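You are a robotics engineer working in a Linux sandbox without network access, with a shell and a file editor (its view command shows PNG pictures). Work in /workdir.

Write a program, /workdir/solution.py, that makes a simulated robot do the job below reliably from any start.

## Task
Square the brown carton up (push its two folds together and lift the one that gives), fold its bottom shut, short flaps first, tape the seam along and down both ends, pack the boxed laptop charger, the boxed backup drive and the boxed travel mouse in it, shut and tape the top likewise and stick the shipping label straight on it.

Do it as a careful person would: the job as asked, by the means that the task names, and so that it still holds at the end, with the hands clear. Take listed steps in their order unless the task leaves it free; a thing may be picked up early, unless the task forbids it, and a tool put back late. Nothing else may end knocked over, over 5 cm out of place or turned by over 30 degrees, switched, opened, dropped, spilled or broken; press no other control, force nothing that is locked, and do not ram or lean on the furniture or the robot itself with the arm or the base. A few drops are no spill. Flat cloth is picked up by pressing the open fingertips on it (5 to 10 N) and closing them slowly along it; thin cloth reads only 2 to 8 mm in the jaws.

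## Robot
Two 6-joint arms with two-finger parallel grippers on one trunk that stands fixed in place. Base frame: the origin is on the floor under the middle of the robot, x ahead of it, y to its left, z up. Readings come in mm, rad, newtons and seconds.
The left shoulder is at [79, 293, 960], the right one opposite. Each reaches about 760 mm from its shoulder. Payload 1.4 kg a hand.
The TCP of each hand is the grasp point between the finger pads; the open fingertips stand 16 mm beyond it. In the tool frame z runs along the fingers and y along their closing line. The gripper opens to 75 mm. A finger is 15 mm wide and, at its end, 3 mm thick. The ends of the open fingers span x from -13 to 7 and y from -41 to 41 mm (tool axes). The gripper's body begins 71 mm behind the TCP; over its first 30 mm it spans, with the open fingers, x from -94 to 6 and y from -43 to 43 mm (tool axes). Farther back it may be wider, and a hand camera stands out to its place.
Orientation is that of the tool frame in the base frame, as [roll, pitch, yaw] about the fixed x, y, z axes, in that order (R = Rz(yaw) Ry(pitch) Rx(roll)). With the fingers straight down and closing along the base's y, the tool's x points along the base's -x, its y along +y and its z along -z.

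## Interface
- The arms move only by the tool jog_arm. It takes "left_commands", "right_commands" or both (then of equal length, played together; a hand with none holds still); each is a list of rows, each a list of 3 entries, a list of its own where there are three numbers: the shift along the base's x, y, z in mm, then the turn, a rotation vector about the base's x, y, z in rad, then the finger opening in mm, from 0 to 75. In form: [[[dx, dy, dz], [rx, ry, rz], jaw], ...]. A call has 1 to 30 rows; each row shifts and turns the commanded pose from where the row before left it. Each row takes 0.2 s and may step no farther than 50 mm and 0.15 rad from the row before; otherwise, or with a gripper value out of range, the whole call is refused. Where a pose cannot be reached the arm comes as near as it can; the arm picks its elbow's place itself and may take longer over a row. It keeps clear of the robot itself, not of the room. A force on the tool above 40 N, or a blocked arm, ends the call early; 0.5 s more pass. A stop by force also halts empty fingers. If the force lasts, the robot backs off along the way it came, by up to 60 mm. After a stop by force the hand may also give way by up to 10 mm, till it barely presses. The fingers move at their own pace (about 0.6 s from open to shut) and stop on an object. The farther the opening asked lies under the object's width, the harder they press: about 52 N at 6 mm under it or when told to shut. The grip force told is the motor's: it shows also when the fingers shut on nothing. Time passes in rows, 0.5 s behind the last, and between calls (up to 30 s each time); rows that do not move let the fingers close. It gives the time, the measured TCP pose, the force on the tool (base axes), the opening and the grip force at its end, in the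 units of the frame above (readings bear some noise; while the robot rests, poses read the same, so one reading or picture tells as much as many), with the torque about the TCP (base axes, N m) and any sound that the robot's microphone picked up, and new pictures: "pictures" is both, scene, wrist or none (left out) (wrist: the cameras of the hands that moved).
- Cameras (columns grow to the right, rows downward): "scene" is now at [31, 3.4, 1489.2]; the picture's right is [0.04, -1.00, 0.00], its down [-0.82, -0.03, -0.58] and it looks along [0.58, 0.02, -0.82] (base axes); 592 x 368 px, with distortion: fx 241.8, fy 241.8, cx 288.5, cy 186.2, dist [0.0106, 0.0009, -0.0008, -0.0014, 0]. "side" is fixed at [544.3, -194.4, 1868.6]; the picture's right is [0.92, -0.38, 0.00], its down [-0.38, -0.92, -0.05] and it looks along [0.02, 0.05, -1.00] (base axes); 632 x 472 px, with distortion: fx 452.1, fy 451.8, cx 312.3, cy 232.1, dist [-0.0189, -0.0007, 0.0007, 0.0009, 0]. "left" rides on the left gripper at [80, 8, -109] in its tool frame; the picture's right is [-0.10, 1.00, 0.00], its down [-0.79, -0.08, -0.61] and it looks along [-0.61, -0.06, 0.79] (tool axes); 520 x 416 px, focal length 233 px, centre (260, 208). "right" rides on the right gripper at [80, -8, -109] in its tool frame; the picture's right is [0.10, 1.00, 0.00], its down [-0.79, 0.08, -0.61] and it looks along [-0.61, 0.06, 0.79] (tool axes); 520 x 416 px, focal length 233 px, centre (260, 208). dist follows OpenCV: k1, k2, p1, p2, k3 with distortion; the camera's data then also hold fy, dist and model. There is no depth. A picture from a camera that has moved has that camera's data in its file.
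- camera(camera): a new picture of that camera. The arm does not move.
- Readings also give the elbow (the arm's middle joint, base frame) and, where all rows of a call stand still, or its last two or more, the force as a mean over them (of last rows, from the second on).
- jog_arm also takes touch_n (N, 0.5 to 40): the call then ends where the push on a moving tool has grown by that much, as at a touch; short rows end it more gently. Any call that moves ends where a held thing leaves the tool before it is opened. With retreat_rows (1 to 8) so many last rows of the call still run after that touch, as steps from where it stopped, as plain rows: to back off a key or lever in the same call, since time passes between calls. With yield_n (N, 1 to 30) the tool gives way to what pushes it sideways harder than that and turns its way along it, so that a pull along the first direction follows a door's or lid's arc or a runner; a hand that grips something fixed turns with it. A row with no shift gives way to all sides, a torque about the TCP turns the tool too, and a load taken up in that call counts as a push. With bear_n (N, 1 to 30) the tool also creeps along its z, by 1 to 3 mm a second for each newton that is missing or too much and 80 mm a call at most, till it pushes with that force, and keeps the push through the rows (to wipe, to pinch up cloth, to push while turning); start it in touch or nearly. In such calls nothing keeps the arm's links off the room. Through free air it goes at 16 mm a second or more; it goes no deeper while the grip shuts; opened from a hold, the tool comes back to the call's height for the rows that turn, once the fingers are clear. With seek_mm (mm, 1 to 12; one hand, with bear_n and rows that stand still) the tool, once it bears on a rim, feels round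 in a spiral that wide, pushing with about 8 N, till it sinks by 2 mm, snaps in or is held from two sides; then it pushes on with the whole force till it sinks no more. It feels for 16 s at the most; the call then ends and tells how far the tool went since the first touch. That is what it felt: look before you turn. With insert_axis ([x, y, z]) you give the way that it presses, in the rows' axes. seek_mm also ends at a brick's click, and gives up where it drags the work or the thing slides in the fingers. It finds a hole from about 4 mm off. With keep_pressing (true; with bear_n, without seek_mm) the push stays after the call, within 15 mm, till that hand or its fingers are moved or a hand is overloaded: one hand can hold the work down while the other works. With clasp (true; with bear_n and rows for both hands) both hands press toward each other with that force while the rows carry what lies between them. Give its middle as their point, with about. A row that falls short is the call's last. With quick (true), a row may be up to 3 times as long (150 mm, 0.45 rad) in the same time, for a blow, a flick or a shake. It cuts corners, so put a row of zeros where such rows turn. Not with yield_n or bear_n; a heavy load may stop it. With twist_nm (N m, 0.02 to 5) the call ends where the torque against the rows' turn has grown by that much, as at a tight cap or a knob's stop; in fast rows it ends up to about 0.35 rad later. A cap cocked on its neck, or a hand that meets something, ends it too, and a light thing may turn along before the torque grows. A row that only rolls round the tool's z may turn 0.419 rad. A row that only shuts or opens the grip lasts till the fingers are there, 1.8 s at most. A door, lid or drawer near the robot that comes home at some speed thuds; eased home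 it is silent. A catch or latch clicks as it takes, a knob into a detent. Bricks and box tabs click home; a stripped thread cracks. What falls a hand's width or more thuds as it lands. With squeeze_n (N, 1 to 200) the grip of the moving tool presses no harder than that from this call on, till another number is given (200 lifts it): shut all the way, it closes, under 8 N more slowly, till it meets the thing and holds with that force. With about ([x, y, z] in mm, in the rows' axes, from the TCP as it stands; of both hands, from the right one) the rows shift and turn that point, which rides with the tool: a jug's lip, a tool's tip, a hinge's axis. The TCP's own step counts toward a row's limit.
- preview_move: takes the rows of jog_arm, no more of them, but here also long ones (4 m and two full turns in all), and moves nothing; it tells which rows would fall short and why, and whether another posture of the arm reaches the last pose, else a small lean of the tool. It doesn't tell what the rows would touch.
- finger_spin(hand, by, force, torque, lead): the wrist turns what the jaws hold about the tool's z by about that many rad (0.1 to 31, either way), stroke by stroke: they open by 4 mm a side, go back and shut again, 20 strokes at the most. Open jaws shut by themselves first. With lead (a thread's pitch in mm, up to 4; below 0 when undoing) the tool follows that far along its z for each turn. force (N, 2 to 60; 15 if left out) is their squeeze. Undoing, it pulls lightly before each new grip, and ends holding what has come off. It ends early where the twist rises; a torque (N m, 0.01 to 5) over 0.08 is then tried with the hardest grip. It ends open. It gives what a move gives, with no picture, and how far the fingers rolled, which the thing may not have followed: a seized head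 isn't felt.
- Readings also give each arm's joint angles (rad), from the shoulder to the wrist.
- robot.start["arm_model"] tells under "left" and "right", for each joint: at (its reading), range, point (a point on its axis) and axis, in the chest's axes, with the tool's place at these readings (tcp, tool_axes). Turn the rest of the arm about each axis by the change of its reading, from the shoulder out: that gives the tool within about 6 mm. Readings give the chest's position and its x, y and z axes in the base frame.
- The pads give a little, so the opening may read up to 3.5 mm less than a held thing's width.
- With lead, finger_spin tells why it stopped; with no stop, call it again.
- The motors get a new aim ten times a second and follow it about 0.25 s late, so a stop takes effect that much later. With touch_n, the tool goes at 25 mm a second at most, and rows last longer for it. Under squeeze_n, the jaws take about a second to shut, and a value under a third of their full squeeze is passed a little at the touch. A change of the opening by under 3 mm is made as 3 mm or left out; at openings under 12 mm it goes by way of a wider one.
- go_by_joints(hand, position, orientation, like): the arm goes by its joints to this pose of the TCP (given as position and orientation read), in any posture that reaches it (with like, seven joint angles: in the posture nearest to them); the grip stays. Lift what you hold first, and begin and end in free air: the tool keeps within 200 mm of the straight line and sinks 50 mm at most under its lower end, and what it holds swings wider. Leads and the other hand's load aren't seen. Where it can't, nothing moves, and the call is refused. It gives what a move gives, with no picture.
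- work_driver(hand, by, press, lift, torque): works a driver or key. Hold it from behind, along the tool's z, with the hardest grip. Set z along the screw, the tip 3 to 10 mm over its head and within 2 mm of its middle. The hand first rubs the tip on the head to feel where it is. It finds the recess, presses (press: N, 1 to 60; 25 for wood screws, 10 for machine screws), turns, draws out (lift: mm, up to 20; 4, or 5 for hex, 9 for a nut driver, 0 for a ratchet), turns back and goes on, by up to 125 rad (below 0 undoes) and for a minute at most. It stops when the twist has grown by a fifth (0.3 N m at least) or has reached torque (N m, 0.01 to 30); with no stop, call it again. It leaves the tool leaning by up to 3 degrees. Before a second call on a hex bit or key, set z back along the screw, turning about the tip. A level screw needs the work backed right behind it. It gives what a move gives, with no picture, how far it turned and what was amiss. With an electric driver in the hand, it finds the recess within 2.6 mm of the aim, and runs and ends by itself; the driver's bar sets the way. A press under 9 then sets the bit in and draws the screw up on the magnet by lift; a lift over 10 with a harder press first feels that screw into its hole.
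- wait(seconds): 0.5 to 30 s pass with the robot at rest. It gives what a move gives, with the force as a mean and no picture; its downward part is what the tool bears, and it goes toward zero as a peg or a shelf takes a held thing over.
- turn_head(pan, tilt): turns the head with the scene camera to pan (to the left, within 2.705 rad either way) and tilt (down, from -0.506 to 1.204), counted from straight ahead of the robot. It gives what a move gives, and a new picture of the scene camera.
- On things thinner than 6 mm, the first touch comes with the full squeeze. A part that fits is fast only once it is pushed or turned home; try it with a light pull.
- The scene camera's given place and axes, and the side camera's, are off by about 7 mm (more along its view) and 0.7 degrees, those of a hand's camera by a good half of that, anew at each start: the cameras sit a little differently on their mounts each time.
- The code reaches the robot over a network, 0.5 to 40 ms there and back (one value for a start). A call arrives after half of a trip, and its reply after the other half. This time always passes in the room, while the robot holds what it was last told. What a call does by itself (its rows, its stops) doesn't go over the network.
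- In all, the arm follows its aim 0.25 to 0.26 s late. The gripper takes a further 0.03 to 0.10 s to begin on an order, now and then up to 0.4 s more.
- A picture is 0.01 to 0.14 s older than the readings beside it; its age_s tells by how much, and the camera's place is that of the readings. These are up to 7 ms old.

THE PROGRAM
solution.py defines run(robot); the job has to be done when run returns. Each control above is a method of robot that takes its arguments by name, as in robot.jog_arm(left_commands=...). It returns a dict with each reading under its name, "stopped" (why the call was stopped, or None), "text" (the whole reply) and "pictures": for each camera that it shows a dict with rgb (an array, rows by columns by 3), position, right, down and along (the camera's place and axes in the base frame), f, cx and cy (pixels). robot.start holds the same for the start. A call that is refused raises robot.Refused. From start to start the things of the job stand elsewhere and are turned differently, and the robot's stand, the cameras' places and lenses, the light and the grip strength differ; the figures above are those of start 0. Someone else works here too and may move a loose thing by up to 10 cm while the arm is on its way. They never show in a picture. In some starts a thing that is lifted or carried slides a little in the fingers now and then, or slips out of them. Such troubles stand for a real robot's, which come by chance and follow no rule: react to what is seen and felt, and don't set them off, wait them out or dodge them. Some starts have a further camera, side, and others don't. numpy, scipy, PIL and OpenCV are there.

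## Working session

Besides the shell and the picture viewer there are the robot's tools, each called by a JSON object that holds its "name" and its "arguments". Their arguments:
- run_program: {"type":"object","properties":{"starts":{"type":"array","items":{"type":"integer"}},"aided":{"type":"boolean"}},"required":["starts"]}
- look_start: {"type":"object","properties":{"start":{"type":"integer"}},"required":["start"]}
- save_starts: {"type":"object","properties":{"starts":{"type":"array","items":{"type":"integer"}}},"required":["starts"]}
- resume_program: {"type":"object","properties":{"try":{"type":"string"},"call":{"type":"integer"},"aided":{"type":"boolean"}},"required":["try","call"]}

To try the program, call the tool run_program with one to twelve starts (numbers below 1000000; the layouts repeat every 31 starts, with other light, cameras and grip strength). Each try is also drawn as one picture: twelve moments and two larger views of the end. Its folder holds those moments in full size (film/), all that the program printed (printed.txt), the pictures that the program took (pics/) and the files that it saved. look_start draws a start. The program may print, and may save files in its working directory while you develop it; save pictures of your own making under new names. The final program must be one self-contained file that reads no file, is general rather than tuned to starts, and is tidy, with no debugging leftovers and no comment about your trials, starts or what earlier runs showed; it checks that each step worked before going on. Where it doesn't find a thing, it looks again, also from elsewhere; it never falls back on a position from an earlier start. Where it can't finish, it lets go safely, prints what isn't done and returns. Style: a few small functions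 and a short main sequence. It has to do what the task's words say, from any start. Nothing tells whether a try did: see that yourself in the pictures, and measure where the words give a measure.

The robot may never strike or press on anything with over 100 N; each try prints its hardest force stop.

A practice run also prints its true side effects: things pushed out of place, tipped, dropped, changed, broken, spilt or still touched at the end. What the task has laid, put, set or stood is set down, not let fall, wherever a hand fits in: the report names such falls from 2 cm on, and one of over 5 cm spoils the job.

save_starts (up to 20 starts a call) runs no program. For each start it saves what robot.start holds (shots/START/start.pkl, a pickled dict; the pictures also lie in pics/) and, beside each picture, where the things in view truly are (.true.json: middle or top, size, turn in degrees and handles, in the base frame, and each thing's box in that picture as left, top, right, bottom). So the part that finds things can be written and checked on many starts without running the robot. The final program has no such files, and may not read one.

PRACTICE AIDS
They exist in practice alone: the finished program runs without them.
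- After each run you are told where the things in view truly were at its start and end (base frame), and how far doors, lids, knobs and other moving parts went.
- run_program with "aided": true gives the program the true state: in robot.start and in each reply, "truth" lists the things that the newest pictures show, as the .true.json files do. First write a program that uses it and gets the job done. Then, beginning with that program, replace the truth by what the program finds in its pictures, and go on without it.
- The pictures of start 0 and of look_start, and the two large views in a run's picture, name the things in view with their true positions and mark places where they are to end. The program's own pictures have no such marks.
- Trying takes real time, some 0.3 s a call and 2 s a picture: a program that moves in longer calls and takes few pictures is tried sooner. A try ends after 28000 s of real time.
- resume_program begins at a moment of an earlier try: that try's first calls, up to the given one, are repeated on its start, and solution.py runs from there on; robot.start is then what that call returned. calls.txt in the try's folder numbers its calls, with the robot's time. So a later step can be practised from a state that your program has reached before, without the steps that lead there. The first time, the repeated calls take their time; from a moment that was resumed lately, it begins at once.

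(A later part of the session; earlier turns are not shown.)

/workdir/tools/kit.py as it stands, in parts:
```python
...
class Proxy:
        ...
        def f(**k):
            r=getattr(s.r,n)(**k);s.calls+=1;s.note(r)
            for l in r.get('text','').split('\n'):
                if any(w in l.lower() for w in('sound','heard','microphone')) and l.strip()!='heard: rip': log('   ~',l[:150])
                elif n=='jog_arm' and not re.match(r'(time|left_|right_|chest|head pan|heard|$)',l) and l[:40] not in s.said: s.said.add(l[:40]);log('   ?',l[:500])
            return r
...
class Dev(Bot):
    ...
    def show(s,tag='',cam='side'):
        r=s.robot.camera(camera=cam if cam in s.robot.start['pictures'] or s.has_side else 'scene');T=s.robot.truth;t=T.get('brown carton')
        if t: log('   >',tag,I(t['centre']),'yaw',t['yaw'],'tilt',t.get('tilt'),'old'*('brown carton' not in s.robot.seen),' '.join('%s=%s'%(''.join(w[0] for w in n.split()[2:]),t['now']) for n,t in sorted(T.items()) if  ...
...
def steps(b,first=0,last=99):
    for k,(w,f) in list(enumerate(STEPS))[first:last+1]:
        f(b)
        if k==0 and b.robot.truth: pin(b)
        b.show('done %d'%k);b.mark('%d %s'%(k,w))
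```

```bash
cd /workdir && cat src/66_tape.py src/68_turn.py src/60_gun.py
```

```text
# ---------------------------------------------------------------- taping

END_WALL, TAPE_DOWN = LONG / 2 + BOARD + 12, -47.0
ROLLER_PUSH, WALL_HOLD = 6.0, 27.0


def roller_aim(bot, along, height, tilt, force=ZERO):
    """The gun upright over the seam, its roller's axis so far along the carton and over its top.

    At tilt 0 the gun points straight down; with a negative tilt its handle leads the way.
    """
    pose = bot.belief['carton']
    ahead = level(pose[2])
    x, y = mix(-Z, ahead, tilt), mix(-ahead, -Z, tilt)
    point = on_bench(pose, rim(bot) + BOARD / 2 + height) + along * ahead
    return Aim(point, np.column_stack([x, y, np.cross(x, y)]) @ WORK_GRASP, None, force, WORK_GRASP.T @ (ROLLER - HANDLE))


def gun_tilt(along):
    return np.interp(along, [-100, 0, 100], [18, 0, -57])


def gun_walls(aim):
    """The held gun as obstacles."""
    axes = aim.tool @ WORK_GRASP.T
    parts = [(np.mean(part, 1), np.ptp(part, 1) / 2) for part in GUN_PARTS]
    return [(*faces(slab('red', tcp_of(aim) + axes @ (middle - HANDLE - half * Z), *(axes * half * [1, 1, 2]).T)), False)
            for middle, half in parts]


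class Roller:
    """Steers the gun's roller over the carton; lead makes up for the arm's lag, shift for the carton's place."""

    def __init__(self, bot):
        self.bot, self.shift, self.lead = bot, ZERO, ZERO

    def aim(self, along, height, tilt, force):
        aim = roller_aim(self.bot, along, height, tilt, force)
        return aim._replace(point=aim.point + self.shift + self.lead)

    def to(self, along, height, out=ZERO, push=ROLLER_PUSH, within=20):
        """Bring the roller to a place; out is the normal of the face that it presses on."""
        bot = self.bot
        for _ in range(6):
            self.lead = self.lead - (self.lead @ out) * out
            aim = self.aim(along, height, gun_tilt(along), -push * out)
            bot.move(6, right=aim)
            miss = bot.where('right', aim.at).point - aim.point + self.lead
            m = level(bot.belief['carton'][2]); F = np.array([m, np.cross(m, Z), Z])  # DEV
            bot.note(along, height, 'miss', *[np.round(F @ v).astype(int) for v in (miss, self.lead, self.shift, bot.force('right'))])
            if abs(miss @ out) > 14 or np.linalg.norm(miss) > 30:
                break
            self.shift = self.shift + 0.7 * (miss @ out) * out
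            self.lead = np.clip(self.lead - 0.6 * miss, -25, 25)
            if np.linalg.norm(miss) < within:
                return
        raise Trouble('the roller has left its track')

    def lay(self, places, out, rips, ease_off=True):
        """Roll through places on a face; the tape is heard to rip off its roll as it sticks."""
        self.bot.heard.clear()
        for place, push in [(places[0], 3), *product(places, [ROLLER_PUSH])] + [(places[-1], 3)] * ease_off:
            self.to(*place, out, push)
        self.bot.note('heard', self.bot.heard)
        if self.bot.heard.count('rip') < rips:
            raise Trouble('the tape does not stick')

    def cut(self, out):
        """Tilt the gun on the far end till its blade parts the tape."""
        self.bot.heard.clear()
        for tilt in (-50, -44, -39, -35, -31):
            self.bot.move(6, right=self.aim(END_WALL, TAPE_DOWN, tilt, -ROLLER_PUSH * out))
            if 'snap' in self.bot.heard:
                self.bot.move(10, right=[self.aim(END_WALL + off, TAPE_DOWN, tilt, ZERO) for off, tilt in ((8, tilt), (30, -57))])
                return
        raise Trouble('the tape is not cut')


def hold_beside_seam(bot):
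    """Move the left hand off the seam, to press on the far flap out of the gun's way."""
    heading = bot.belief['carton'][2]
    passes = [roller_aim(bot, along, 13, gun_tilt(along)) for along in (-30, 20, 60, 100)]
    passes += [roller_aim(bot, END_WALL + off, height, tilt) for off, height, tilt in
               ((0, 0, -57), (0, TAPE_DOWN, -57), (0, TAPE_DOWN, -35), (30, TAPE_DOWN, -57))]
    spots = (Aim(on_flap(bot, FAR, 90, 18, along, 2), reaching(heading - off, slope, roll), 0)
             for along in (35, 55, 15) for slope in (40, 30, 50) for off in (220, 210, 230, 200, 190) for roll in (-45, -90, 0))
    spot = choose(bot, 'left', ([spot] * len(passes) for spot in spots),
                  [scene_with(bot, {}, range(4)) + gun_walls(aim) for aim in passes], passes, 14)[0]
    withdraw(bot, 'left')
    bot.move(left=[spot._replace(point=spot.point + 70 * Z), spot._replace(point=spot.point + 10 * Z)])
    bot.move(5, left=spot)
    bear_down(bot, 10)


def bear_down(bot, force):
    bot.move(left=bot.shifted('left', force=-force * Z))


def tape_seam(bot):
    """While the left hand holds the long flaps, tape up the right end, along the seam and down the left end."""
    along, roller = level(bot.belief['carton'][2]), Roller(bot)
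    persist(bot, 'gun', ['right'], fetch_gun)
    bot.move(right=bot.shifted('right', 75 * Z))
    start = roller_aim(bot, -190, 40, 5)
    aside = inverse('right', tcp_of(start), start.tool)[0] - [0.35, 0, 0, 0, 0, 0]
    bot.travel(hold=0, right=aside)
    bot.travel(right=start)
    bot.move(15, right=[roller_aim(bot, -END_WALL - off, TAPE_DOWN, 18) for off in (35, 8)])
    bear_down(bot, WALL_HOLD)
    roller.to(-END_WALL - 6, TAPE_DOWN, within=5)
    roller.lay([(-END_WALL, height) for height in np.linspace(TAPE_DOWN, -8, 5)], -along, 2)
    roller.to(-END_WALL - 1, 8)
    bear_down(bot, 12)
    check_carton(bot)
    roller.shift = ZERO
    roller.to(-END_WALL + 5, 18, within=5)
    roller.to(-101, 18, within=4)
    roller.lay([(place, 13) for place in range(-101, -30, 10)], Z, 2)
    hold_beside_seam(bot)
    roller.lay([(place, 13) for place in range(-30, 91, 10)], Z, 4, ease_off=False)
    if all(succeeds(roller.to, 100, 13, Z, push) for push in (ROLLER_PUSH, 3)):
        roller.to(104, 17)
        roller.to(END_WALL - 2, 14, within=4)
    roller.to(END_WALL + 5, -4, within=4)
    bear_down(bot, WALL_HOLD)
    roller.lay([(END_WALL, height) for height in np.linspace(-8, TAPE_DOWN, 5)], along, 2)
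    roller.cut(along)
    withdraw(bot, 'left')
    go(bot, 'left', REST)
    bot.move(right=[roller_aim(bot, *stop) for stop in ((END_WALL + 30, 60, -57), (0, 75, -10), (-150, 70, -5))])
    bot.travel(hold=0, right=aside)
    park = inboard(bot, PARKING, 85)
    bot.travel(right=gun_aim(park, WORK_GRASP, 120))
    lay_gun(bot, WORK_GRASP, park)
    watch_carton(bot, [8, 8, 4, 1, 1, 1, 1, 1])


# ---------------------------------------------------------------- turning the carton over

AXLE_HEIGHT, AXLE_OFF, CLASP = 100.0, 50.0, 12.0


def foremost(tool, direction):
    """The corner of the shut fingertips that leads in a direction."""
    return TIP + np.clip(tool.T @ direction * 5, -1, 1) * [10, 3, 0]


def roll_over(bot, place):
    """Lift the carton between two fingertips on its ends, near the near wall, so that it swings onto its far wall."""
    pose, solids = bot.belief['carton'], bot.belief.solids('carton')
    along, around = level(pose[2]), obstacles(bot, ['carton'])
    axle, lying = on_bench(pose, AXLE_HEIGHT) + AXLE_OFF * level(pose[2] + 90), SHORT / 2 + BOARD + AXLE_OFF
    heights = AXLE_HEIGHT + np.array([0, 5, 12, 24, 36, 48, 58, 66, 70, 60, 45, lying - AXLE_HEIGHT])
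    middles = [on_bench(axle + share * (on_bench(place) - axle), height) for share, height in zip(np.linspace(0, 1, 12), heights)]
    scenes = [around + [(normals @ spin.T, offsets - normals @ axle + normals @ spin.T @ middle, True)
                        for normals, offsets in map(faces, solids)]
              for middle, angle in zip(middles, (0, 2, 6, 12, 20, 30, 45, 65, 80, 90, 90, 90)) for spin in [turn(along, angle)]]

    def pivots(hand):
        inward = -SIDE[hand] * along
        for tool in sorted((tool for tool in TOOLS if inward @ tool[:, 2] > 0.4), key=lambda tool: -inward @ tool[:, 2]):
            yield [Aim(middle - (LONG / 2 + BOARD + off) * inward, tool, 0, at=foremost(tool, inward))
                   for middle, off in zip(middles + middles[::11], [0] * 12 + [26] * 2)]
    paths = {hand: choose(bot, hand, pivots(hand), scenes + scenes[::11], enough=12)[:12] for hand in HANDS}
    leads = dict.fromkeys(HANDS, ZERO)

    def both(step, off=0, push=0):
        return {hand: aims[step]._replace(point=aims[step].point + leads[hand] + off * SIDE[hand] * along,
                                          force=-push * SIDE[hand] * along) for hand, aims in paths.items()}
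    for hand, aim in both(0, 26).items():
        go(bot, hand, aim)
    for step, off, push in [(0, 16, 0), (0, 8, 0), (0, 0, 0), (0, 0, CLASP / 2)] + [(k, 0, CLASP) for k in range(12)]:
        bot.move(6, **both(step, off, push))
        misses = {hand: bot.where(hand, aims[step].at).point - aims[step].point for hand, aims in paths.items()}
        leads = {hand: leads[hand] - 0.6 * (miss - (miss @ along) * along) for hand, miss in misses.items()}
        bot.note('clasp', step, *[np.round(np.array([along, np.cross(along, Z), Z]) @ v).astype(int) for v in (*misses.values(), *leads.values())])
        if step in (4, 6, 8, 10, 11): bot.show()  # DEV
        if push and (misses['right'] - misses['left']) @ along > 22:
            raise Trouble('the carton has slipped from the fingertips')
    bot.move(**both(-1))
    bot.move(10, **both(-1, 26))
    bot.belief.set('carton', [*place[:2], pose[2]], [1, 1, 1], lying_shape)


def lying_shape(pose):
    """The carton on its far wall, about the axle that it swung on; its top flaps point along v."""
    origin, u, v = placed(pose)
    half = (UPSIDE_DOWN + BOARD) / 2
    return [slab('card', origin + (AXLE_HEIGHT - half) * v, (LONG / 2 + BOARD) * u, half * v, (SHORT + 2 * BOARD) * Z)]


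def turn_over(bot):
    """Turn the carton onto its taped bottom, in two quarter turns."""
    place = work_place(bot)
    roll_over(bot, place)
    watch_carton(bot, [12, 12, 6])
    bot.mark('lying')
    origin, _, v = placed(bot.belief['carton'])
    tip_up(bot, origin + (AXLE_HEIGHT - FLAP) * v + (SHORT + 1.5 * BOARD) * Z, -v, place, UPRIGHT)
    watch_carton(bot, [15, 15, 8, 1, 5, 5, 5, 10])


# ---------------------------------------------------------------- handling the tape gun

HANDLE, ROLLER, GUN_MIDDLE = np.array([[-106, -26.5, 0], [103, -60, 0], [-16, -6.5, 0]])
GUN_WEIGHT, GUN_PARTS = 4.5, (((-60, 118), (-74, 54), (-30, 30)), ((-192, -60), (-38, -15), (-17, 17)))
CARRY_GRASPS, WORK_GRASP = [reaching(0, slope) for slope in (80, 70, 60, 90)], reaching(0, 70, 180)
PARKING = np.array([425, -605, 32])


def gun_aim(pose, grasp, lift=0.0, jaw=None):
    """The hand round the handle of a gun that lies at pose."""
    axes = turn(Z, pose[2])
    return Aim(on_bench(pose, 29 + lift) + axes @ HANDLE, axes @ grasp, jaw, at=ZERO)


def take_gun(bot, grasp):
    go(bot, 'right', gun_aim(bot.belief['gun'], grasp, 85, 60))
    confirm(bot, 'gun', 'right')
    pose = bot.belief['gun']
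    bot.move(15, hold=0, right=gun_aim(pose, grasp, 40))
    bot.move(10, options=GENTLY, right=gun_aim(pose, grasp))
    if not 17 < bot.grip('right', 0) < 27:
        raise Trouble('the tape gun is not in the hand')
    bot.belief.drop('gun')
    bulk = np.vstack([list(product(*part)) for part in GUN_PARTS])
    bot.loads['right'] = Load(GUN_WEIGHT, (GUN_MIDDLE - HANDLE) @ grasp, (bulk - HANDLE) @ grasp)
    bot.move(15, right=gun_aim(pose, grasp, 45))
    bot.homes.setdefault('gun', pose)


def lay_gun(bot, grasp, pose):
    bot.move(20, right=gun_aim(pose, grasp, 45))
    bot.move(8, right=gun_aim(pose, grasp, 1))
    bot.loads['right'] = Load()
    bot.move(hold=2, right=gun_aim(pose, grasp))
    bot.grip('right', 60)
    bot.belief.set('gun', pose, [4, 4, 3], gun_shape)
    bot.move(20, right=gun_aim(pose, grasp, 85))


def move_gun(bot, goal):
    """Carry the gun to a pose, unless it lies there."""
    start = bot.belief['gun']
    if np.linalg.norm(np.r_[goal[:2] - start[:2], 2 * wrap(goal[2] - start[2])]) < 25:
        return
    plans = ([gun_aim(pose, grasp, lift, 60) for pose in (start, goal) for lift in (0, 85)] for grasp in CARRY_GRASPS)
    grasp = turn(Z, -start[2]) @ choose(bot, 'right', plans, [obstacles(bot, ['gun'])], enough=10)[0].tool
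    take_gun(bot, grasp)
    go(bot, 'right', gun_aim(goal, grasp, 60))
    lay_gun(bot, grasp, goal)


def park_gun(bot):
    """Lay the gun out of the carton's way, turned so that the hand can take it to work with it."""
    move_gun(bot, inboard(bot, PARKING, 85))


def fetch_gun(bot):
    park_gun(bot)
    take_gun(bot, WORK_GRASP)


def return_gun(bot):
    move_gun(bot, bot.homes['gun'])
    confirm(bot, 'gun', 'right')
    go(bot, 'right', REST)
```

```bash
cd /workdir && for s in 0 12; do echo == $s; sed -n '/MARK 3/,$p' runs/113_start$s/log.txt | sed -E 's/ +/ /g; s/\[ /[/g' | cut -c1-150; done
```

```text
== 0
MARK 3 fold the short bottom flaps call 211 t 424.0
 # ease left 0 (-50, 10, -8)
go:896 428 l [428 -16 972] e [-1 0 -3] [0 1 1] F [1 -1 0] g30 
 # fit glance carton 0.53 [458.8 -180.1 130.8 -3.7 87. 92.3 -1.7 -7.6] ERR along -0.1 across -2.3 yaw 0.3
pinch_fla:1450 431 l [470 -65 968] e [0 -1 4] [0 -1 0] F [-1 1 0] g30 
pinch_fla:1451 432 l [470 -65 969] e [0 -1 4] [0 -1 0] F [-1 1 1] g2 
pinch_fla:1453 433 l [471 -65 968] e [0 -1 4] [0 -1 0] F [-1 1 4] g2 
crease_fa:1577 436 l [435 -96 956] e [-1 -2 4] [-1 0 0] F [-2 1 5] g2 
withdraw:1468 438 r [440 -206 980] e [-1 -1 -4] [-1 0 0] F [-1 0 0] g75 
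go:896 442 r [441 -299 1330] e [2 1 -8] [-1 1 1] F [0 0 -1] g75 
crease_fa:1580 444 l [419 -109 925] e [-3 -3 2] [-1 1 -1] F [0 -1 4] g2 
crease_fa:1582 445 l [420 -103 924] e [-4 -6 1] [-1 0 -2] F [0 -2 2] g2 
crease_fa:1583 447 l [437 -85 953] e [0 -1 2] [1 -2 0] F [0 0 2] g2 
withdraw:1467 448 l [437 -85 948] e [-1 0 -4] [1 0 0] F [0 0 -1] g29 
withdraw:1468 450 l [409 -60 959] e [1 1 0] [0 -1 0] F [0 0 -1] g29 
 > creased [408 -216 861] yaw -48.0 tilt 90 bbf=35.0 lbf=82.1 lw=87.6 rbf=88.2 
 # ease left 3 (-47, 20, 2)
go:896 452 l [301 -111 983] e [-1 0 -5] [1 0 -1] F [1 -2 0] g29 
 # fit glance carton 0.59 [464.6 -166.9 132.2 -2. 81.7 75. -1.3 35.6] ERR along 1.0 across -2.4 yaw -0.1
pinch_fla:1450 455 l [346 -153 965] e [-2 2 0] [1 0 0] F [-1 0 0] g29 
pinch_fla:1451 457 l [346 -153 964] e [-2 1 -1] [1 0 0] F [-1 1 1] g2 
pinch_fla:1453 458 l [345 -154 964] e [-3 1 -1] [1 0 0] F [-2 2 4] g2 
bear_down:1710 459 l [346 -154 964] e [-1 1 -1] [1 0 0] F [-2 2 12] g2 
 # ease left 20 (-48, 50, 0)
 # ease right -5 (20, 80, 120)
go:896 468 r [552 -169 986] e [1 -3 1] [0 -1 1] F [-3 0 -1] g0 !!-1
 # fit glance carton 0.49 [466. -168.7 132.2 -1.9 81.7 74.5 -3. 33.5] ERR along -0.6 across -1.9 yaw -0.1
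press_fla:1513 471 r [537 -180 958] e [-1 1 -1] [0 1 0] F [1 1 4] g0 
follow:690 472 r [518 -193 943] e [-11 -5 -8] [-1 3 -1] F [4 2 2] g0 
follow:690 473 r [515 -198 934] e [-15 -6 -8] [-1 4 0] F [2 0 4] g0 
follow:690 475 r [513 -200 925] e [-17 -7 -6] [-1 4 0] F [-1 0 5] g0 
follow:690 476 r [511 -200 911] e [-18 -6 -9] [-1 4 0] F [1 1 5] g0 
follow:690 477 r [513 -200 908] e [-15 -4 -1] [-1 3 0] F [0 0 14] g0 
 > right [407 -218 861] yaw -48.0 tilt 90 bbf=88.1 btf=1.8 fbf=-2.4 lbf=89.5 lw=87.4 rbf=89.6 
shut_long:1602 478 r [512 -202 909] e [-16 -6 0] [-2 3 0] F [-3 2 18] g0 
 > far down [406 -219 861] yaw -48.0 tilt 90 bbf=88.0 fbf=-2.4 lbf=89.5 lw=87.4 rbf=89.6 
shut_long:1605 483 l [370 -136 962] e [-6 -7 10] [-2 -2 -3] F [0 -2 -1] g3 
withdraw:1467 485 l [371 -131 950] e [-4 -1 -2] [0 0 -1] F [-1 0 -1] g30 
withdraw:1468 486 l [357 -99 965] e [-1 -2 0] [-1 0 0] F [0 0 -2] g30 
 > released [378 -224 861] yaw -62.0 tilt 90 bbf=63.0 fbf=31.0 lbf=87.3 lw=88.7 rbf=88.5 
 # ease left 19 (-58, 50, 0)
go:895 489 l [350 -96 1150] e [2 -5 3] [-1 0 0] F [1 -1 -1] g30 
go:896 492 l [367 -169 1017] e [0 -2 3] [-1 0 0] F [-2 2 0] g45 
 # fit glance carton 0.04 [457.5 -176.3 136.3 -3.6 89.9 89.5 39.9 90. ] ERR along 0.9 across 16.8 yaw 18.1
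press_fla:1513 495 l [370 -164 950] e [-3 1 -5] [1 0 0] F [2 -2 0] g45 
follow:690 496 l [382 -156 941] e [-2 -5 0] [-1 0 0] F [0 -3 3] g46 
follow:690 498 l [385 -154 933] e [-6 -11 7] [-2 1 -1] F [-3 -3 7] g45 
follow:690 499 l [384 -154 923] e [-13 -18 14] [-4 2 -1] F [-5 -1 12] g45 
 > left [382 -222 861] yaw -62.0 tilt 90 bbf=75.7 btf=4.0 fbf=71.2 lbf=88.8 lw=89.0 rbf=89.0 
bear_down:1710 500 l [384 -153 919] e [-12 -17 10] [-4 2 -1] F [-5 -3 18] g44 
withdraw:1468 502 r [521 -201 989] e [2 -2 -5] [-1 0 0] F [2 0 0] g0 
go:895 508 r [439 -297 1407] e [0 3 -10] [1 2 0] F [0 0 0] g0 !!0
go:896 510 r [439 -302 1333] e [-1 -2 -5] [0 1 0] F [0 -1 1] g0 
 > done 4 [388 -219 861] yaw -62.0 tilt 90 bbf=78.1 btf=8.9 fbf=78.5 ftf=-6.9 lbf=89.1 lw=89.0 rbf=89.1 
MARK 4 fold the long bottom flaps call 268 t 511.6
go:896 518 r [346 -693 854] e [-2 -3 0] [-1 0 1] F [0 1 0] g60 
 # confirm gun 0.71 [423.8 -611.1 31.9] [425. -610. 30.]
 # fit confirm gun 0.76 [423.5 -611.3 31.1] 
take_gun:1091 520 r [345 -690 810] e [-2 -1 1] [0 0 1] F [0 1 0] g60 
take_gun:1092 522 r [345 -691 771] e [-1 -2 2] [0 0 0] F [0 1 1] g60 
take_gun:1093 524 r [345 -689 769] e [-2 0 0] [0 0 0] F [0 -2 2] g22 
take_gun:1098 526 r [346 -688 809] e [0 0 -5] [0 0 1] F [0 -1 -6] g22 
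tape_seam:1717 527 r [346 -691 883] e [-1 -2 -6] [0 0 0] F [-1 0 -5] g22 
tape_seam:1720 533 r [577 -518 1126] e [0 -3 -6] [0 1 -1] F [0 0 -4] g22 !!0
tape_seam:1721 536 r [581 -303 935] e [-14 5 -14] [0 -1 0] F [-1 0 -3] g22 !!-15
tape_seam:1722 538 r [547 -269 858] e [-4 -4 -3] [-1 1 0] F [3 -1 -3] g22 
bear_down:1710 540 l [389 -146 909] e [-7 -10 0] [-2 0 -2] F [0 -5 26] g44 
 # -126.5 -47.0 miss [-15 1 -5] [0 0 0] [0 0 0] [-6 1 -3]
 # -126.5 -47.0 miss [-16 -1 -4] [9 0 3] [0 0 0] [-5 0 -4]
 # -126.5 -47.0 miss [-14 0 -6] [19 0 5] [0 0 0] [-5 1 -4]
 # -126.5 -47.0 miss [-13 0 -5] [27 0 9] [0 0 0] [-5 1 -3]
 # -126.5 -47.0 miss [-14 2 -1] [35 0 12] [0 0 0] [-7 0 -4]
 # -126.5 -47.0 miss [-13 2 -1] [35 1 12] [0 0 0] [-7 0 -3]
FAILED Trouble('the roller has left its track') [('steps', 139), ('tape_seam', 1724), ('to', 1671)]
 > [392 -217 861] yaw -62.0 tilt 90 bbf=78.4 fbf=80.6 ftf=-9.4 lbf=89.2 lw=89.0 rbf=89.1 
== 12
MARK 3 fold the short bottom flaps call 201 t 371.3
 # ease left -1 (-50, 10, -8)
go:896 375 l [439 -26 970] e [-2 1 -5] [1 1 0] F [1 -1 -1] g30 
 # fit glance carton 0.50 [469.7 -188. 131. -2.6 77.8 92.1 -1.8 -7.8] 
pinch_fla:1450 378 l [477 -70 965] e [-3 1 1] [0 0 0] F [-2 1 0] g30 
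pinch_fla:1451 380 l [478 -70 965] e [-2 1 0] [0 0 0] F [-2 2 0] g2 
pinch_fla:1453 380 l [479 -69 965] e [-1 2 0] [0 0 0] F [-1 3 4] g2 
crease_fa:1577 383 l [446 -100 961] e [0 1 9] [-6 2 2] F [-1 6 9] g5 
withdraw:1468 385 r [450 -212 982] e [3 -2 -3] [0 0 0] F [0 0 0] g75 
go:896 389 r [442 -300 1333] e [2 0 -4] [-1 1 0] F [1 1 -1] g75 
crease_fa:1580 391 l [428 -116 925] e [-4 -3 2] [-1 1 -1] F [0 -1 4] g2 
crease_fa:1582 392 l [420 -99 924] e [-3 -4 1] [-1 0 -1] F [1 -2 2] g2 
crease_fa:1583 394 l [436 -83 954] e [-1 0 2] [0 -1 0] F [0 -1 1] g2 
withdraw:1467 396 l [435 -82 948] e [-2 1 -4] [1 0 0] F [0 0 -1] g29 
withdraw:1468 397 l [407 -58 960] e [1 1 1] [0 -1 0] F [0 0 -1] g29 
 > creased [405 -216 861] yaw -47.0 tilt 90 bbf=34.8 lbf=82.0 lw=87.6 rbf=88.2 
 # ease left 3 (-47, 20, 2)
go:896 399 l [301 -111 983] e [-2 1 -4] [1 0 -1] F [1 -2 0] g29 
 # fit glance carton 0.65 [462.3 -169. 132.9 -1.9 79.3 80.3 -1.4 34.2] 
pinch_fla:1450 402 l [343 -154 962] e [-2 4 -3] [1 1 0] F [-1 1 0] g29 
pinch_fla:1451 404 l [344 -154 962] e [-1 4 -3] [1 1 0] F [-1 2 0] g2 
pinch_fla:1453 405 l [343 -155 963] e [-2 3 -2] [1 0 0] F [-1 2 5] g2 
bear_down:1710 406 l [342 -156 963] e [-3 3 -2] [1 0 0] F [-2 2 13] g2 
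 # ease left 18 (-47, 50, 0)
 # ease right -2 (20, 80, 120)
go:896 415 r [539 -154 986] e [2 -3 1] [0 -1 1] F [2 1 1] g0 
 # fit glance carton 0.53 [462.7 -171.4 132.7 -2.4 81.3 82.8 -2.3 33.1] 
press_fla:1513 418 r [522 -168 960] e [1 1 -1] [1 0 0] F [2 1 2] g0 
follow:690 419 r [507 -182 944] e [-6 -5 -8] [-1 3 0] F [4 1 2] g0 
follow:690 420 r [502 -185 935] e [-8 -6 -6] [-2 3 0] F [3 1 4] g0 
follow:690 421 r [501 -188 926] e [-9 -6 -5] [-2 3 0] F [1 0 5] g0 
follow:690 422 r [498 -189 915] e [-10 -6 -4] [-2 3 0] F [0 0 5] g0 
follow:690 423 r [499 -189 908] e [-9 -6 -1] [-1 3 0] F [2 1 13] g0 
 > right [404 -219 861] yaw -47.0 tilt 90 bbf=87.5 btf=1.7 fbf=-2.2 ftf=1.8 lbf=89.4 lw=87.4 rbf=89.6 
shut_long:1602 424 r [499 -190 909] e [-10 -6 0] [-2 2 0] F [1 2 20] g0 
 > far down [404 -219 861] yaw -47.0 tilt 90 bbf=87.2 btf=1.6 fbf=-2.2 ftf=2.0 lbf=89.4 lw=87.4 rbf=89.6 
shut_long:1605 430 l [363 -140 961] e [-9 -8 8] [-3 -2 -4] F [-1 -2 -1] g3 
 ? stops so far: 1, the hardest at 40 N
 ? stopped in row 1 (right hand): the force on the tool passed its limit at 40 N (the readings are from after the stop); the commanded pose is now the
 TROUBLE stopped in row 1 (right hand): the force on the tool passed its limit at 40 N (the readings are from [] [array([374, -150, 950])]
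FAILED Trouble('stopped in row 1 (right hand): the force on the tool passed its limit at 40 N (the readings are from after the stop); the commanded po
 > [358 -229 861] yaw -67.0 tilt 90 bbf=46.6 fbf=34.7 lbf=86.5 lw=89.8 rbf=86.7 
```

```bash
cd /workdir && for d in runs/110_* runs/113_*; do echo $(basename $d) $(grep -E "> (released|done (4|5|9|10) )" $d/log.txt | sed -E 's/.*> ([a-z 0-9]+) \[ *([0-9-]+) +([0-9-]+) .*yaw ([-0-9]+).*/\1: \2 \3 \4;/') ; done; for s in 17; do echo == $s; sed -n '/MARK 4/,/MARK 5/p' runs/113_start$s/log.txt | sed -E 's/ +/ /g; s/\[ /[/g' | cut -c1-130; done
```

```text
110_start0 released: 328 -219 -73; done 4: 298 -210 -76;
110_start10 released: 401 -216 -50; done 4: 400 -217 -50; done 5: 431 -201 -39; released: 516 -116 -50; done 9: 516 -116 -50; done 10: 516 -111 -49;
110_start11 released: 381 -229 -55; done 4: 381 -228 -55; done 5: 375 -219 -54; released: 516 -123 -50; done 9: 516 -123 -50; done 10: 516 -104 -50;
110_start17
110_start19 released: 409 -215 -49; done 4: 408 -216 -49; done 5: 442 -201 -38; released: 523 -119 -50; done 9: 523 -119 -50; done 10: 524 -111 -51;
110_start3 released: 385 -225 -53; done 4: 384 -225 -55;
110_start30 released: 411 -220 -49; done 4: 412 -220 -49; done 5: 437 -221 -40; released: 525 -117 -50; done 9: 525 -117 -50; done 10: 529 -101 -51;
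110_start5 released: 409 -216 -48; done 4: 408 -217 -48;
110_start6 released: 403 -217 -49; done 4: 403 -217 -49; done 5: 424 -215 -41; released: 517 -120 -51; done 9: 517 -120 -51; done 10: 516 -103 -50;
110_start9 released: 397 -216 -50; done 4: 397 -216 -50; done 5: 415 -213 -43; released: 517 -120 -50; done 9: 517 -120 -50; done 10: 517 -114 -50;
113_start0 released: 378 -224 -62; done 4: 388 -219 -62;
113_start12
113_start13 released: 403 -217 -51; done 4: 402 -219 -51; done 5: 443 -207 -37; released: 523 -128 -52; done 9: 523 -128 -52;
113_start14 released: 404 -214 -51; done 4: 402 -215 -51; done 5: 491 -210 -18;
113_start17 released: 404 -221 -49; done 4: 406 -219 -50; done 5: 452 -227 -34;
113_start25 released: 382 -225 -60; done 4: 375 -224 -60;
113_start28 released: 402 -223 -50; done 4: 402 -224 -50; done 5: 421 -225 -42; released: 523 -128 -53; done 9: 523 -128 -53; done 10: 522 -119 -51;
113_start3 released: 405 -222 -49; done 4: 403 -224 -49; done 5: 435 -224 -38;
113_start5
113_start8 released: 403 -218 -50; done 4: 403 -218 -50; done 5: 433 -208 -40; released: 519 -123 -51; done 9: 519 -123 -51;
== 17
MARK 4 fold the long bottom flaps call 261 t 490.4
go:896 496 r [344 -691 855] e [-3 -3 1] [-1 0 1] F [0 0 1] g60 
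 # confirm gun 0.7 [422.2 -608.7 32.5] [425. -610. 30.]
 # fit confirm gun 0.78 [422. -608.9 31.6] 
take_gun:1091 499 r [342 -687 812] e [-3 0 3] [0 0 0] F [0 0 1] g60 
take_gun:1092 501 r [342 -686 770] e [-3 1 1] [0 0 0] F [-1 0 0] g60 
take_gun:1093 502 r [343 -686 770] e [-3 1 1] [0 0 0] F [0 -1 2] g22 
take_gun:1098 504 r [345 -687 811] e [-1 0 -3] [0 0 0] F [1 -1 -5] g22 
tape_seam:1717 505 r [346 -688 884] e [0 -1 -5] [0 0 0] F [0 0 -4] g22 
tape_seam:1720 512 r [574 -536 1140] e [-2 -1 -2] [1 1 -1] F [0 0 -5] g22 !!0
tape_seam:1721 514 r [584 -319 942] e [-4 0 -6] [0 0 0] F [0 0 -5] g22 !!-6
tape_seam:1722 516 r [547 -274 860] e [-1 -1 -2] [0 0 0] F [2 -2 -3] g22 
bear_down:1710 518 l [416 -127 906] e [7 6 -3] [2 -3 0] F [0 1 24] g44 
 # -126.5 -47.0 miss [-1 -1 -2] [0 0 0] [0 0 0] [-4 1 -3]
 # -120.5 -47.0 miss [0 0 -3] [0 0 1] [0 0 0] [-4 -1 -4]
 # -120.5 -47.0 miss [2 -1 0] [0 1 3] [0 0 0] [-7 0 -4]
 # -120.5 -37.25 miss [2 -1 -2] [0 1 3] [1 0 0] [-6 0 -6]
 # -120.5 -27.5 miss [0 2 3] [0 2 4] [3 0 0] [-5 0 -6]
 # -120.5 -17.75 miss [1 2 4] [0 1 2] [3 0 0] [-4 0 -6]
 # -120.5 -8.0 miss [2 1 4] [0 0 0] [3 0 0] [-2 -1 -6]
 # -120.5 -8.0 miss [-3 1 -1] [0 -1 -2] [5 0 0] [-7 1 -2]
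 # heard ['rip', 'rip']
 # -121.5 8 miss [1 1 4] [2 -1 -2] [2 0 0] [3 -1 -6]
bear_down:1710 529 l [418 -131 913] e [10 2 4] [1 -4 0] F [0 0 13] g44 
 # fit glance carton 0.63 [466.2 -174.2 129.7 -2.2 90. 83.3 90.5 87.1] 
 # -115.5 18 miss [1 -1 -4] [2 -2 -4] [0 0 0] [-3 2 -2]
 # -101 18 miss [-12 1 -4] [1 -1 -2] [0 0 0] [-4 1 -1]
 # -101 18 miss [-3 1 0] [8 -2 0] [0 0 0] [-2 2 -3]
 # -101 13 miss [11 -3 1] [10 -2 0] [0 0 0] [-3 1 2]
 # -101 13 miss [5 -2 0] [4 -1 0] [0 0 1] [4 -2 -1]
 # -91 13 miss [0 0 0] [0 1 0] [0 0 0] [-3 0 4]
 # -81 13 miss [-1 0 0] [0 0 0] [0 0 0] [-3 1 4]
 # -71 13 miss [1 -1 0] [1 1 0] [0 0 0] [-2 -1 3]
 # -61 13 miss [0 0 0] [1 1 0] [0 0 1] [-2 1 3]
 # -51 13 miss [-1 1 0] [1 1 0] [0 0 1] [-2 0 4]
 # -41 13 miss [0 1 0] [1 0 0] [0 0 1] [-2 2 4]
 # -31 13 miss [-2 0 1] [2 0 0] [0 0 1] [-1 0 3]
 # -31 13 miss [-1 1 0] [3 0 0] [0 0 1] [0 0 -2]
 # heard ['rip', 'rip', 'rip', 'rip']
 # ease left 2 (-90, 30, -90)
withdraw:1468 546 l [409 -84 971] e [3 1 -3] [0 0 1] F [0 0 0] g44 
hold_besi:1704 550 l [478 -95 921] e [0 1 2] [1 -1 0] F [0 0 0] g0 
hold_besi:1705 551 l [477 -97 912] e [-1 0 3] [1 -1 0] F [0 1 2] g0 
bear_down:1710 552 l [478 -95 907] e [0 2 -2] [1 0 0] F [-3 2 9] g0 
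 # -30 13 miss [0 1 0] [4 0 0] [0 0 1] [-1 -1 0]
 # -30 13 miss [1 0 0] [3 -1 0] [0 0 1] [-1 2 3]
 # -20 13 miss [0 0 0] [3 -1 0] [0 0 1] [-3 0 4]
 # -10 13 miss [0 -1 -1] [3 -1 0] [0 0 1] [-1 0 4]
 # 0 13 miss [-1 1 1] [3 0 0] [0 0 1] [-1 1 3]
 # 10 13 miss [6 0 1] [4 -1 0] [0 0 1] [-2 2 3]
 # 20 13 miss [3 0 1] [0 0 0] [0 0 2] [-1 2 2]
 # 30 13 miss [1 0 0] [-2 -1 0] [0 0 2] [0 1 2]
 # 40 13 miss [1 0 0] [-2 -1 0] [0 0 2] [0 0 3]
 # 50 13 miss [1 1 -1] [-3 0 0] [0 0 2] [0 0 3]
 # 60 13 miss [-1 -1 0] [-4 -1 0] [0 0 1] [0 0 2]
 # 70 13 miss [-2 -2 -1] [-3 -1 0] [0 0 1] [-1 0 2]
 # 80 13 miss [-2 -3 0] [-2 1 0] [0 0 0] [0 0 0]
 # 90 13 miss [-2 -2 -1] [-1 2 0] [0 0 0] [-1 0 2]
 # heard ['rip', 'rip', 'rip', 'rip', 'rip', 'rip']
 # 100 13 miss [-2 0 -1] [1 4 0] [0 0 -1] [0 0 2]
 # 100 13 miss [-2 0 1] [2 4 0] [0 0 -1] [-3 0 -2]
 # 104 17 miss [1 4 0] [3 4 0] [0 0 -1] [-1 -1 -6]
 # 118.5 14 miss [0 2 2] [2 2 0] [0 0 -1] [-2 -2 -4]
 # 125.5 -4 miss [0 1 3] [2 1 -1] [0 0 -1] [0 1 -3]
bear_down:1710 575 l [476 -94 900] e [-2 2 -9] [1 0 0] F [-1 1 27] g0 
 # 120.5 -8.0 miss [0 -1 -2] [0 0 -3] [0 0 -1] [5 2 -3]
 # 120.5 -8.0 miss [-1 -2 -3] [0 1 -2] [0 0 -1] [7 1 -4]
 # 120.5 -17.75 miss [-1 -1 3] [0 2 0] [0 0 -1] [6 -1 -2]
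 # 120.5 -27.5 miss [0 0 1] [0 2 -2] [-1 0 -1] [6 0 -2]
 # 120.5 -37.25 miss [0 0 0] [0 2 -3] [-1 0 -1] [7 -1 -2]
 # 120.5 -47.0 miss [0 0 0] [0 2 -3] [-1 0 -1] [7 -1 -2]
 # 120.5 -47.0 miss [0 2 -1] [0 2 -3] [-1 0 -1] [4 -2 -3]
 # heard ['rip', 'rip', 'rip']
cut:1686 584 r [391 -81 863] e [1 0 4] [1 -1 -1] F [-4 6 -5] g22 
cut:1686 585 r [394 -82 865] e [3 0 6] [1 -1 -1] F [-5 6 -4] g22 
 ~ heard: snap
cut:1686 586 r [396 -82 866] e [5 -1 7] [1 -2 -1] F [-5 7 -4] g22 
cut:1688 587 r [368 -61 857] e [-4 -3 -2] [-1 1 1] F [1 -2 -3] g22 
withdraw:1468 590 l [480 -48 964] e [1 1 -3] [1 0 1] F [-2 0 -1] g0 
go:896 594 l [439 298 1334] e [-1 -2 -4] [0 1 -1] F [1 0 1] g0 
tape_seam:1744 598 r [565 -292 981] e [3 -2 3] [0 -1 0] F [-2 1 -7] g22 
tape_seam:1745 601 r [577 -541 1147] e [2 -6 4] [-2 -1 0] F [-1 0 -3] g22 !!0
tape_seam:1747 608 r [354 -684 895] e [5 0 6] [0 -2 0] F [0 0 -3] g22 
lay_gun:1103 610 r [352 -681 818] e [3 3 4] [0 -1 0] F [0 1 -4] g22 
lay_gun:1104 612 r [351 -685 776] e [2 -1 6] [0 -1 0] F [0 0 -4] g22 
lay_gun:1106 613 r [348 -687 770] e [-1 -4 1] [0 0 0] F [0 1 1] g22 
lay_gun:1107 614 r [349 -688 769] e [0 -5 0] [-1 0 0] F [0 1 0] g60 
lay_gun:1109 616 r [347 -685 846] e [-2 -1 -8] [0 0 0] F [1 0 -1] g60 
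go:896 617 l [438 297 1334] e [-1 -2 -3] [0 1 -1] F [0 0 0] g0 
go:896 623 r [438 -300 1334] e [-2 -1 -4] [0 1 0] F [1 -1 1] g60 
 # ease left 25 (-59, 55, 0)
go:896 627 l [396 -53 1052] e [2 0 3] [0 -1 1] F [0 0 1] g75 
 # ease right 25 (42, 55, 0)
go:896 630 r [363 -272 1050] e [1 -3 1] [0 0 -1] F [0 0 0] g75 
watch:1023 631 l [396 -53 1052] e [2 0 3] [0 -1 1] F [0 0 0] g75 
watch:1023 631 r [363 -272 1049] e [1 -3 1] [0 0 0] F [0 0 0] g75 
 # fit watch carton 0.63 [495.4 -166.3 145.9 -1.4 82.2 82.3 90.2 87.1] ERR along -0.6 across -2.9 yaw -0.1
 > done 5 [452 -227 861] yaw -34.0 tilt 90 bbf=90.3 fbf=90.2 lbf=90.0 lw=88.3 rbf=90.0 
MARK 5 tape the bottom call 355 t 632.7
```

```bash
cd /workdir && for s in 14; do echo == $s; sed -n '/MARK 4/,$p' runs/113_start$s/log.txt | sed -n '/ease left/,$p'| sed -E 's/ +/ /g; s/\[ /[/g' | cut -c1-130 | grep -v "^ # -\?[0-5]\?0 13"; done; grep "MARK" runs/113_start14/log.txt
```

```text
== 14
 # ease left 2 (-90, 30, -90)
withdraw:1468 509 l [410 -89 975] e [3 -2 1] [0 0 1] F [2 0 0] g45 
hold_besi:1704 513 l [476 -93 921] e [1 1 2] [1 -1 0] F [0 0 0] g0 
hold_besi:1705 514 l [475 -94 913] e [0 0 4] [0 -1 0] F [0 -1 0] g0 
bear_down:1710 515 l [475 -92 906] e [0 1 -3] [1 0 0] F [-1 0 10] g0 
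 # 60 13 miss [1 -2 1] [-2 -3 0] [0 0 -1] [0 0 3]
 # 70 13 miss [-3 -4 -2] [-3 -2 0] [0 0 -1] [0 -1 2]
 # 80 13 miss [-4 -4 -1] [-1 0 0] [0 0 -2] [-1 0 1]
 # 90 13 miss [-5 -3 -1] [1 3 0] [0 0 -3] [-2 -1 1]
 # heard ['rip', 'rip', 'rip', 'rip', 'rip', 'rip']
 # 100 13 miss [-1 -1 -1] [4 5 0] [0 0 -4] [0 0 1]
 # 100 13 miss [-1 1 1] [4 5 0] [0 0 -4] [-1 -2 -1]
 # 104 17 miss [6 6 0] [5 5 0] [0 0 -4] [0 -1 -5]
 # 118.5 14 miss [1 3 0] [1 1 0] [0 0 -4] [-1 -2 -4]
 # 125.5 -4 miss [0 0 3] [1 -1 0] [0 0 -4] [0 0 -3]
bear_down:1710 538 l [472 -91 904] e [-3 2 -5] [1 2 1] F [1 -1 24] g0 
 # 120.5 -8.0 miss [-1 -2 0] [0 -1 -2] [0 0 -4] [5 0 -4]
 # 120.5 -8.0 miss [-2 -1 0] [0 0 -2] [-1 0 -4] [6 0 -4]
 # 120.5 -17.75 miss [0 2 3] [0 1 -2] [-3 0 -4] [8 0 -2]
 # 120.5 -27.5 miss [-1 1 0] [0 0 -4] [-3 0 -4] [7 0 -3]
 # 120.5 -37.25 miss [1 2 0] [0 -1 -4] [-3 0 -4] [6 1 -2]
 # 120.5 -47.0 miss [0 1 -1] [0 -2 -4] [-2 0 -4] [6 1 -2]
 # 120.5 -47.0 miss [1 1 -2] [0 -3 -4] [-2 0 -4] [1 0 -4]
 # heard ['rip', 'rip', 'rip']
cut:1686 547 r [389 -80 860] e [4 2 5] [1 -1 0] F [-3 6 -4] g22 
cut:1686 548 r [391 -80 862] e [6 1 7] [0 -2 -1] F [-4 5 -4] g22 
 ~ heard: snap
cut:1686 549 r [392 -80 863] e [7 2 8] [1 -2 -1] F [-4 6 -3] g22 
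cut:1688 550 r [366 -59 852] e [0 0 -3] [0 1 1] F [0 -2 -4] g22 
withdraw:1468 552 l [479 -47 966] e [3 -1 -1] [0 0 1] F [2 -1 0] g0 
go:896 557 l [439 298 1336] e [-1 -2 -2] [0 1 -1] F [1 0 1] g0 
tape_seam:1744 562 r [564 -288 982] e [5 -1 3] [0 -1 -1] F [-2 1 -7] g22 
tape_seam:1745 564 r [570 -535 1143] e [-7 2 -3] [-1 0 0] F [0 1 -3] g22 !!0
tape_seam:1747 572 r [352 -684 894] e [3 0 5] [-1 -2 1] F [0 0 -4] g22 
lay_gun:1103 573 r [352 -682 818] e [3 2 4] [0 -1 0] F [0 0 -3] g22 
lay_gun:1104 575 r [352 -682 775] e [3 2 5] [0 -1 0] F [0 0 -3] g22 
lay_gun:1106 576 r [349 -683 770] e [0 0 1] [-1 0 0] F [-1 0 -1] g22 
lay_gun:1107 578 r [349 -683 771] e [0 0 2] [-1 0 0] F [0 0 0] g60 
lay_gun:1109 580 r [350 -681 849] e [1 3 -5] [0 0 0] F [0 0 0] g60 
go:896 581 l [438 299 1336] e [-1 -1 -2] [0 1 0] F [0 0 0] g0 
go:896 587 r [440 -299 1332] e [1 1 -5] [1 1 1] F [0 1 1] g60 
 # ease left 25 (-59, 55, 0)
go:896 591 l [395 -50 1054] e [4 0 6] [-1 -1 1] F [-2 1 -2] g75 
 # ease right 25 (43, 55, 0)
go:896 594 r [361 -267 1049] e [1 0 1] [0 0 -1] F [0 0 0] g75 
watch:1023 595 l [395 -50 1054] e [4 0 6] [-1 -1 1] F [-1 1 -1] g75 
watch:1023 595 r [360 -267 1049] e [1 0 1] [0 0 0] F [0 0 1] g75 
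 # fit watch carton 0.10 [503. -153.5 128.5 -7.2 75.2 83.1 89.8 90.1] ERR along -3.2 across -21.7 yaw -33.8
 > done 5 [491 -210 861] yaw -18.0 tilt 90 bbf=90.3 fbf=90.2 lbf=90.0 lw=87.5 rbf=90.0 
MARK 5 tape the bottom call 348 t 596.6
 # ease left 12 (-60, 20, -90)
 # ease right 12 (80, 20, -150)
go:895 602 l [346 -32 903] e [1 1 -5] [2 0 0] F [1 -2 -1] g75 
go:896 604 l [376 -80 840] e [-4 -1 0] [1 0 -1] F [0 1 2] g0 
go:895 612 r [566 -293 919] e [1 -1 -2] [-2 -3 1] F [-3 2 0] g75 !!2
go:896 614 r [546 -289 842] e [-2 0 2] [-1 0 0] F [0 2 0] g0 
 # clasp 0 [15 0 5] [-14 -3 -7] [0 0 -3] [0 2 4]
 # clasp 0 [7 0 4] [-6 0 -2] [0 0 -5] [0 1 5]
 # clasp 0 [0 0 2] [1 0 -2] [0 0 -6] [0 2 7]
 # clasp 0 [-5 4 5] [9 1 1] [0 -2 -9] [0 1 6]
 # clasp 0 [-12 5 17] [19 -2 -2] [0 -6 -20] [0 2 7]
FAILED Trouble('the carton has slipped from the fingertips') [('steps', 139), ('turn_over', 1809), ('roll_over', 1793)]
 > [491 -210 861] yaw -18.0 tilt 90 bbf=90.3 fbf=90.2 lbf=90.0 lw=87.5 rbf=90.0 
MARK 0 find the things call 42 t 109.6
MARK 1 square the carton up call 114 t 239.0
MARK 2 stand it bottom up call 135 t 283.3
MARK 3 fold the short bottom flaps call 192 t 362.2
MARK 4 fold the long bottom flaps call 250 t 448.6
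MARK 5 tape the bottom call 348 t 596.6
```

```bash
cd /workdir && for s in 8 13; do echo == $s; sed -n '/MARK 9/,$p' runs/113_start$s/log.txt | tail -22 | sed -E 's/ +/ /g; s/\[ /[/g' | cut -c1-130; done
```

```text
== 8
bear_down:1710 1140 l [405 -140 832] e [-5 1 -4] [1 0 0] F [1 -2 27] g45 
 # -126.5 -47.0 miss [4 -2 -4] [0 0 0] [0 0 0] [-3 1 -4]
 # -126.5 -47.0 miss [-1 1 1] [-2 1 2] [0 0 0] [1 -1 -4]
 # -120.5 -47.0 miss [1 1 0] [0 1 1] [0 0 0] [-4 0 -5]
 # -120.5 -47.0 miss [2 1 1] [0 1 2] [0 0 0] [-7 1 -3]
 # -120.5 -37.25 miss [2 1 -3] [0 0 1] [2 0 0] [-5 1 -5]
 # -120.5 -27.5 miss [2 1 -2] [0 0 3] [3 0 0] [-6 1 -6]
 # -120.5 -17.75 miss [0 1 -1] [0 -1 4] [4 0 0] [-6 0 -5]
 # -120.5 -8.0 miss [1 1 0] [0 -2 4] [4 0 0] [-6 0 -6]
 # -120.5 -8.0 miss [0 1 6] [0 -3 4] [5 0 0] [-5 2 -1]
 # heard ['rip', 'rip', 'rip', 'rip']
 # -121.5 8 miss [4 -2 -1] [0 -3 1] [5 0 0] [1 0 -5]
bear_down:1710 1152 l [409 -143 842] e [-1 -3 5] [0 0 0] F [-1 1 13] g45 
 # fit glance carton 0.57 [459.3 -177. 129.6 2.8 90.5 83. 89.7 89.3] 
 # -115.5 18 miss [1 0 4] [-2 -2 1] [0 0 0] [2 -1 -5]
 # -101 18 miss [6 -4 -2] [-2 -2 -1] [0 0 0] [-3 2 -4]
 # -101 18 miss [-1 -1 2] [-6 0 0] [0 0 0] [2 -1 -5]
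 # -101 13 miss [-6 -5 -4] [-5 1 0] [0 0 0] [2 -1 -5]
 # -101 13 miss [-14 -4 -11] [-2 4 0] [0 0 -2] [0 0 -3]
 # -91 13 miss [-28 1 -21] [7 7 0] [0 0 -10] [-4 2 -3]
FAILED Trouble('the roller has left its track') [('steps', 139), ('tape_seam', 1732), ('lay', 1677), ('to', 1671)]
 > [518 -123 787] yaw -51.0 tilt 90 btf=90.3 ftf=90.3 ltf=90.0 lw=87.5 rtf=90.0 
== 13
tape_seam:1721 1107 r [582 -328 878] e [1 2 2] [0 0 0] F [-3 1 -5] g22 
tape_seam:1722 1110 r [539 -281 788] e [-4 1 -1] [0 0 1] F [3 -2 -5] g22 
bear_down:1710 1111 l [415 -137 834] e [3 7 -3] [2 -2 0] F [1 0 26] g45 
 # -126.5 -47.0 miss [3 -3 0] [0 0 0] [0 0 0] [-2 1 -4]
 # -120.5 -47.0 miss [2 2 0] [0 2 0] [0 0 0] [-6 2 -5]
 # -120.5 -47.0 miss [1 2 1] [0 0 0] [2 0 0] [-9 2 -3]
 # -120.5 -37.25 miss [2 1 -2] [0 -1 -1] [2 0 0] [-6 1 -5]
 # -120.5 -27.5 miss [2 0 -2] [0 -2 1] [4 0 0] [-5 1 -6]
 # -120.5 -17.75 miss [0 1 0] [0 -2 2] [5 0 0] [-6 0 -5]
 # -120.5 -8.0 miss [1 0 0] [0 -2 2] [5 0 0] [-7 1 -6]
 # -120.5 -8.0 miss [-2 1 2] [0 -2 2] [6 0 0] [-3 0 -4]
 # heard ['rip', 'rip', 'rip']
 # -121.5 8 miss [4 -2 -1] [1 -3 0] [5 0 0] [0 0 -5]
bear_down:1710 1122 l [418 -143 841] e [6 1 5] [1 -3 0] F [0 0 12] g45 
 # fit glance carton 0.54 [462.9 -179.4 127.7 1.9 88.7 83.3 90.8 88.7] ERR along -0.2 across -2.1 yaw -0.3
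 # -115.5 18 miss [1 0 0] [-1 -2 1] [0 0 0] [0 1 -5]
 # -101 18 miss [2 -3 2] [-2 -2 1] [0 0 0] [-2 1 -4]
 # -101 18 miss [3 -2 2] [-3 0 0] [0 0 0] [1 -1 -6]
 # -101 13 miss [-8 0 -1] [-5 1 0] [0 0 0] [2 -2 -5]
 # -101 13 miss [-18 -3 -14] [0 1 0] [0 0 -1] [-2 1 -4]
FAILED Trouble('the roller has left its track') [('steps', 139), ('tape_seam', 1732), ('lay', 1677), ('to', 1671)]
 > [523 -128 787] yaw -52.0 tilt 90 btf=90.3 ftf=87.9 ltf=90.0 lw=87.4 rtf=90.0 
```

```bash
cd /workdir && tools/sol <<'EOF'
old=b.move;n=[0]
def mv(*a,**k):
    old(*a,**k);f=sys._getframe(1);nm=f.f_code.co_name
    if nm=='to' and (f.f_locals['along']<55 and f.f_locals['along']!=-30): return
    if nm in('to','cut','withdraw','bear_down','tape_seam','hold_beside_seam'): b.show(nm+' '+str(f.f_locals.get('along',''))[:5]+' '+str(f.f_locals.get('height','')))
b.move=mv
steps(b,5,5)
EOF
sed -n '/^def steps/,/^def /p' tools/kit.py
```

```text
def steps(b,first=0,last=99):
    for k,(w,f) in list(enumerate(STEPS))[first:last+1]:
        f(b)
        if k==0 and b.robot.truth: pin(b)
        b.show('done %d'%k);b.mark('%d %s'%(k,w))
```

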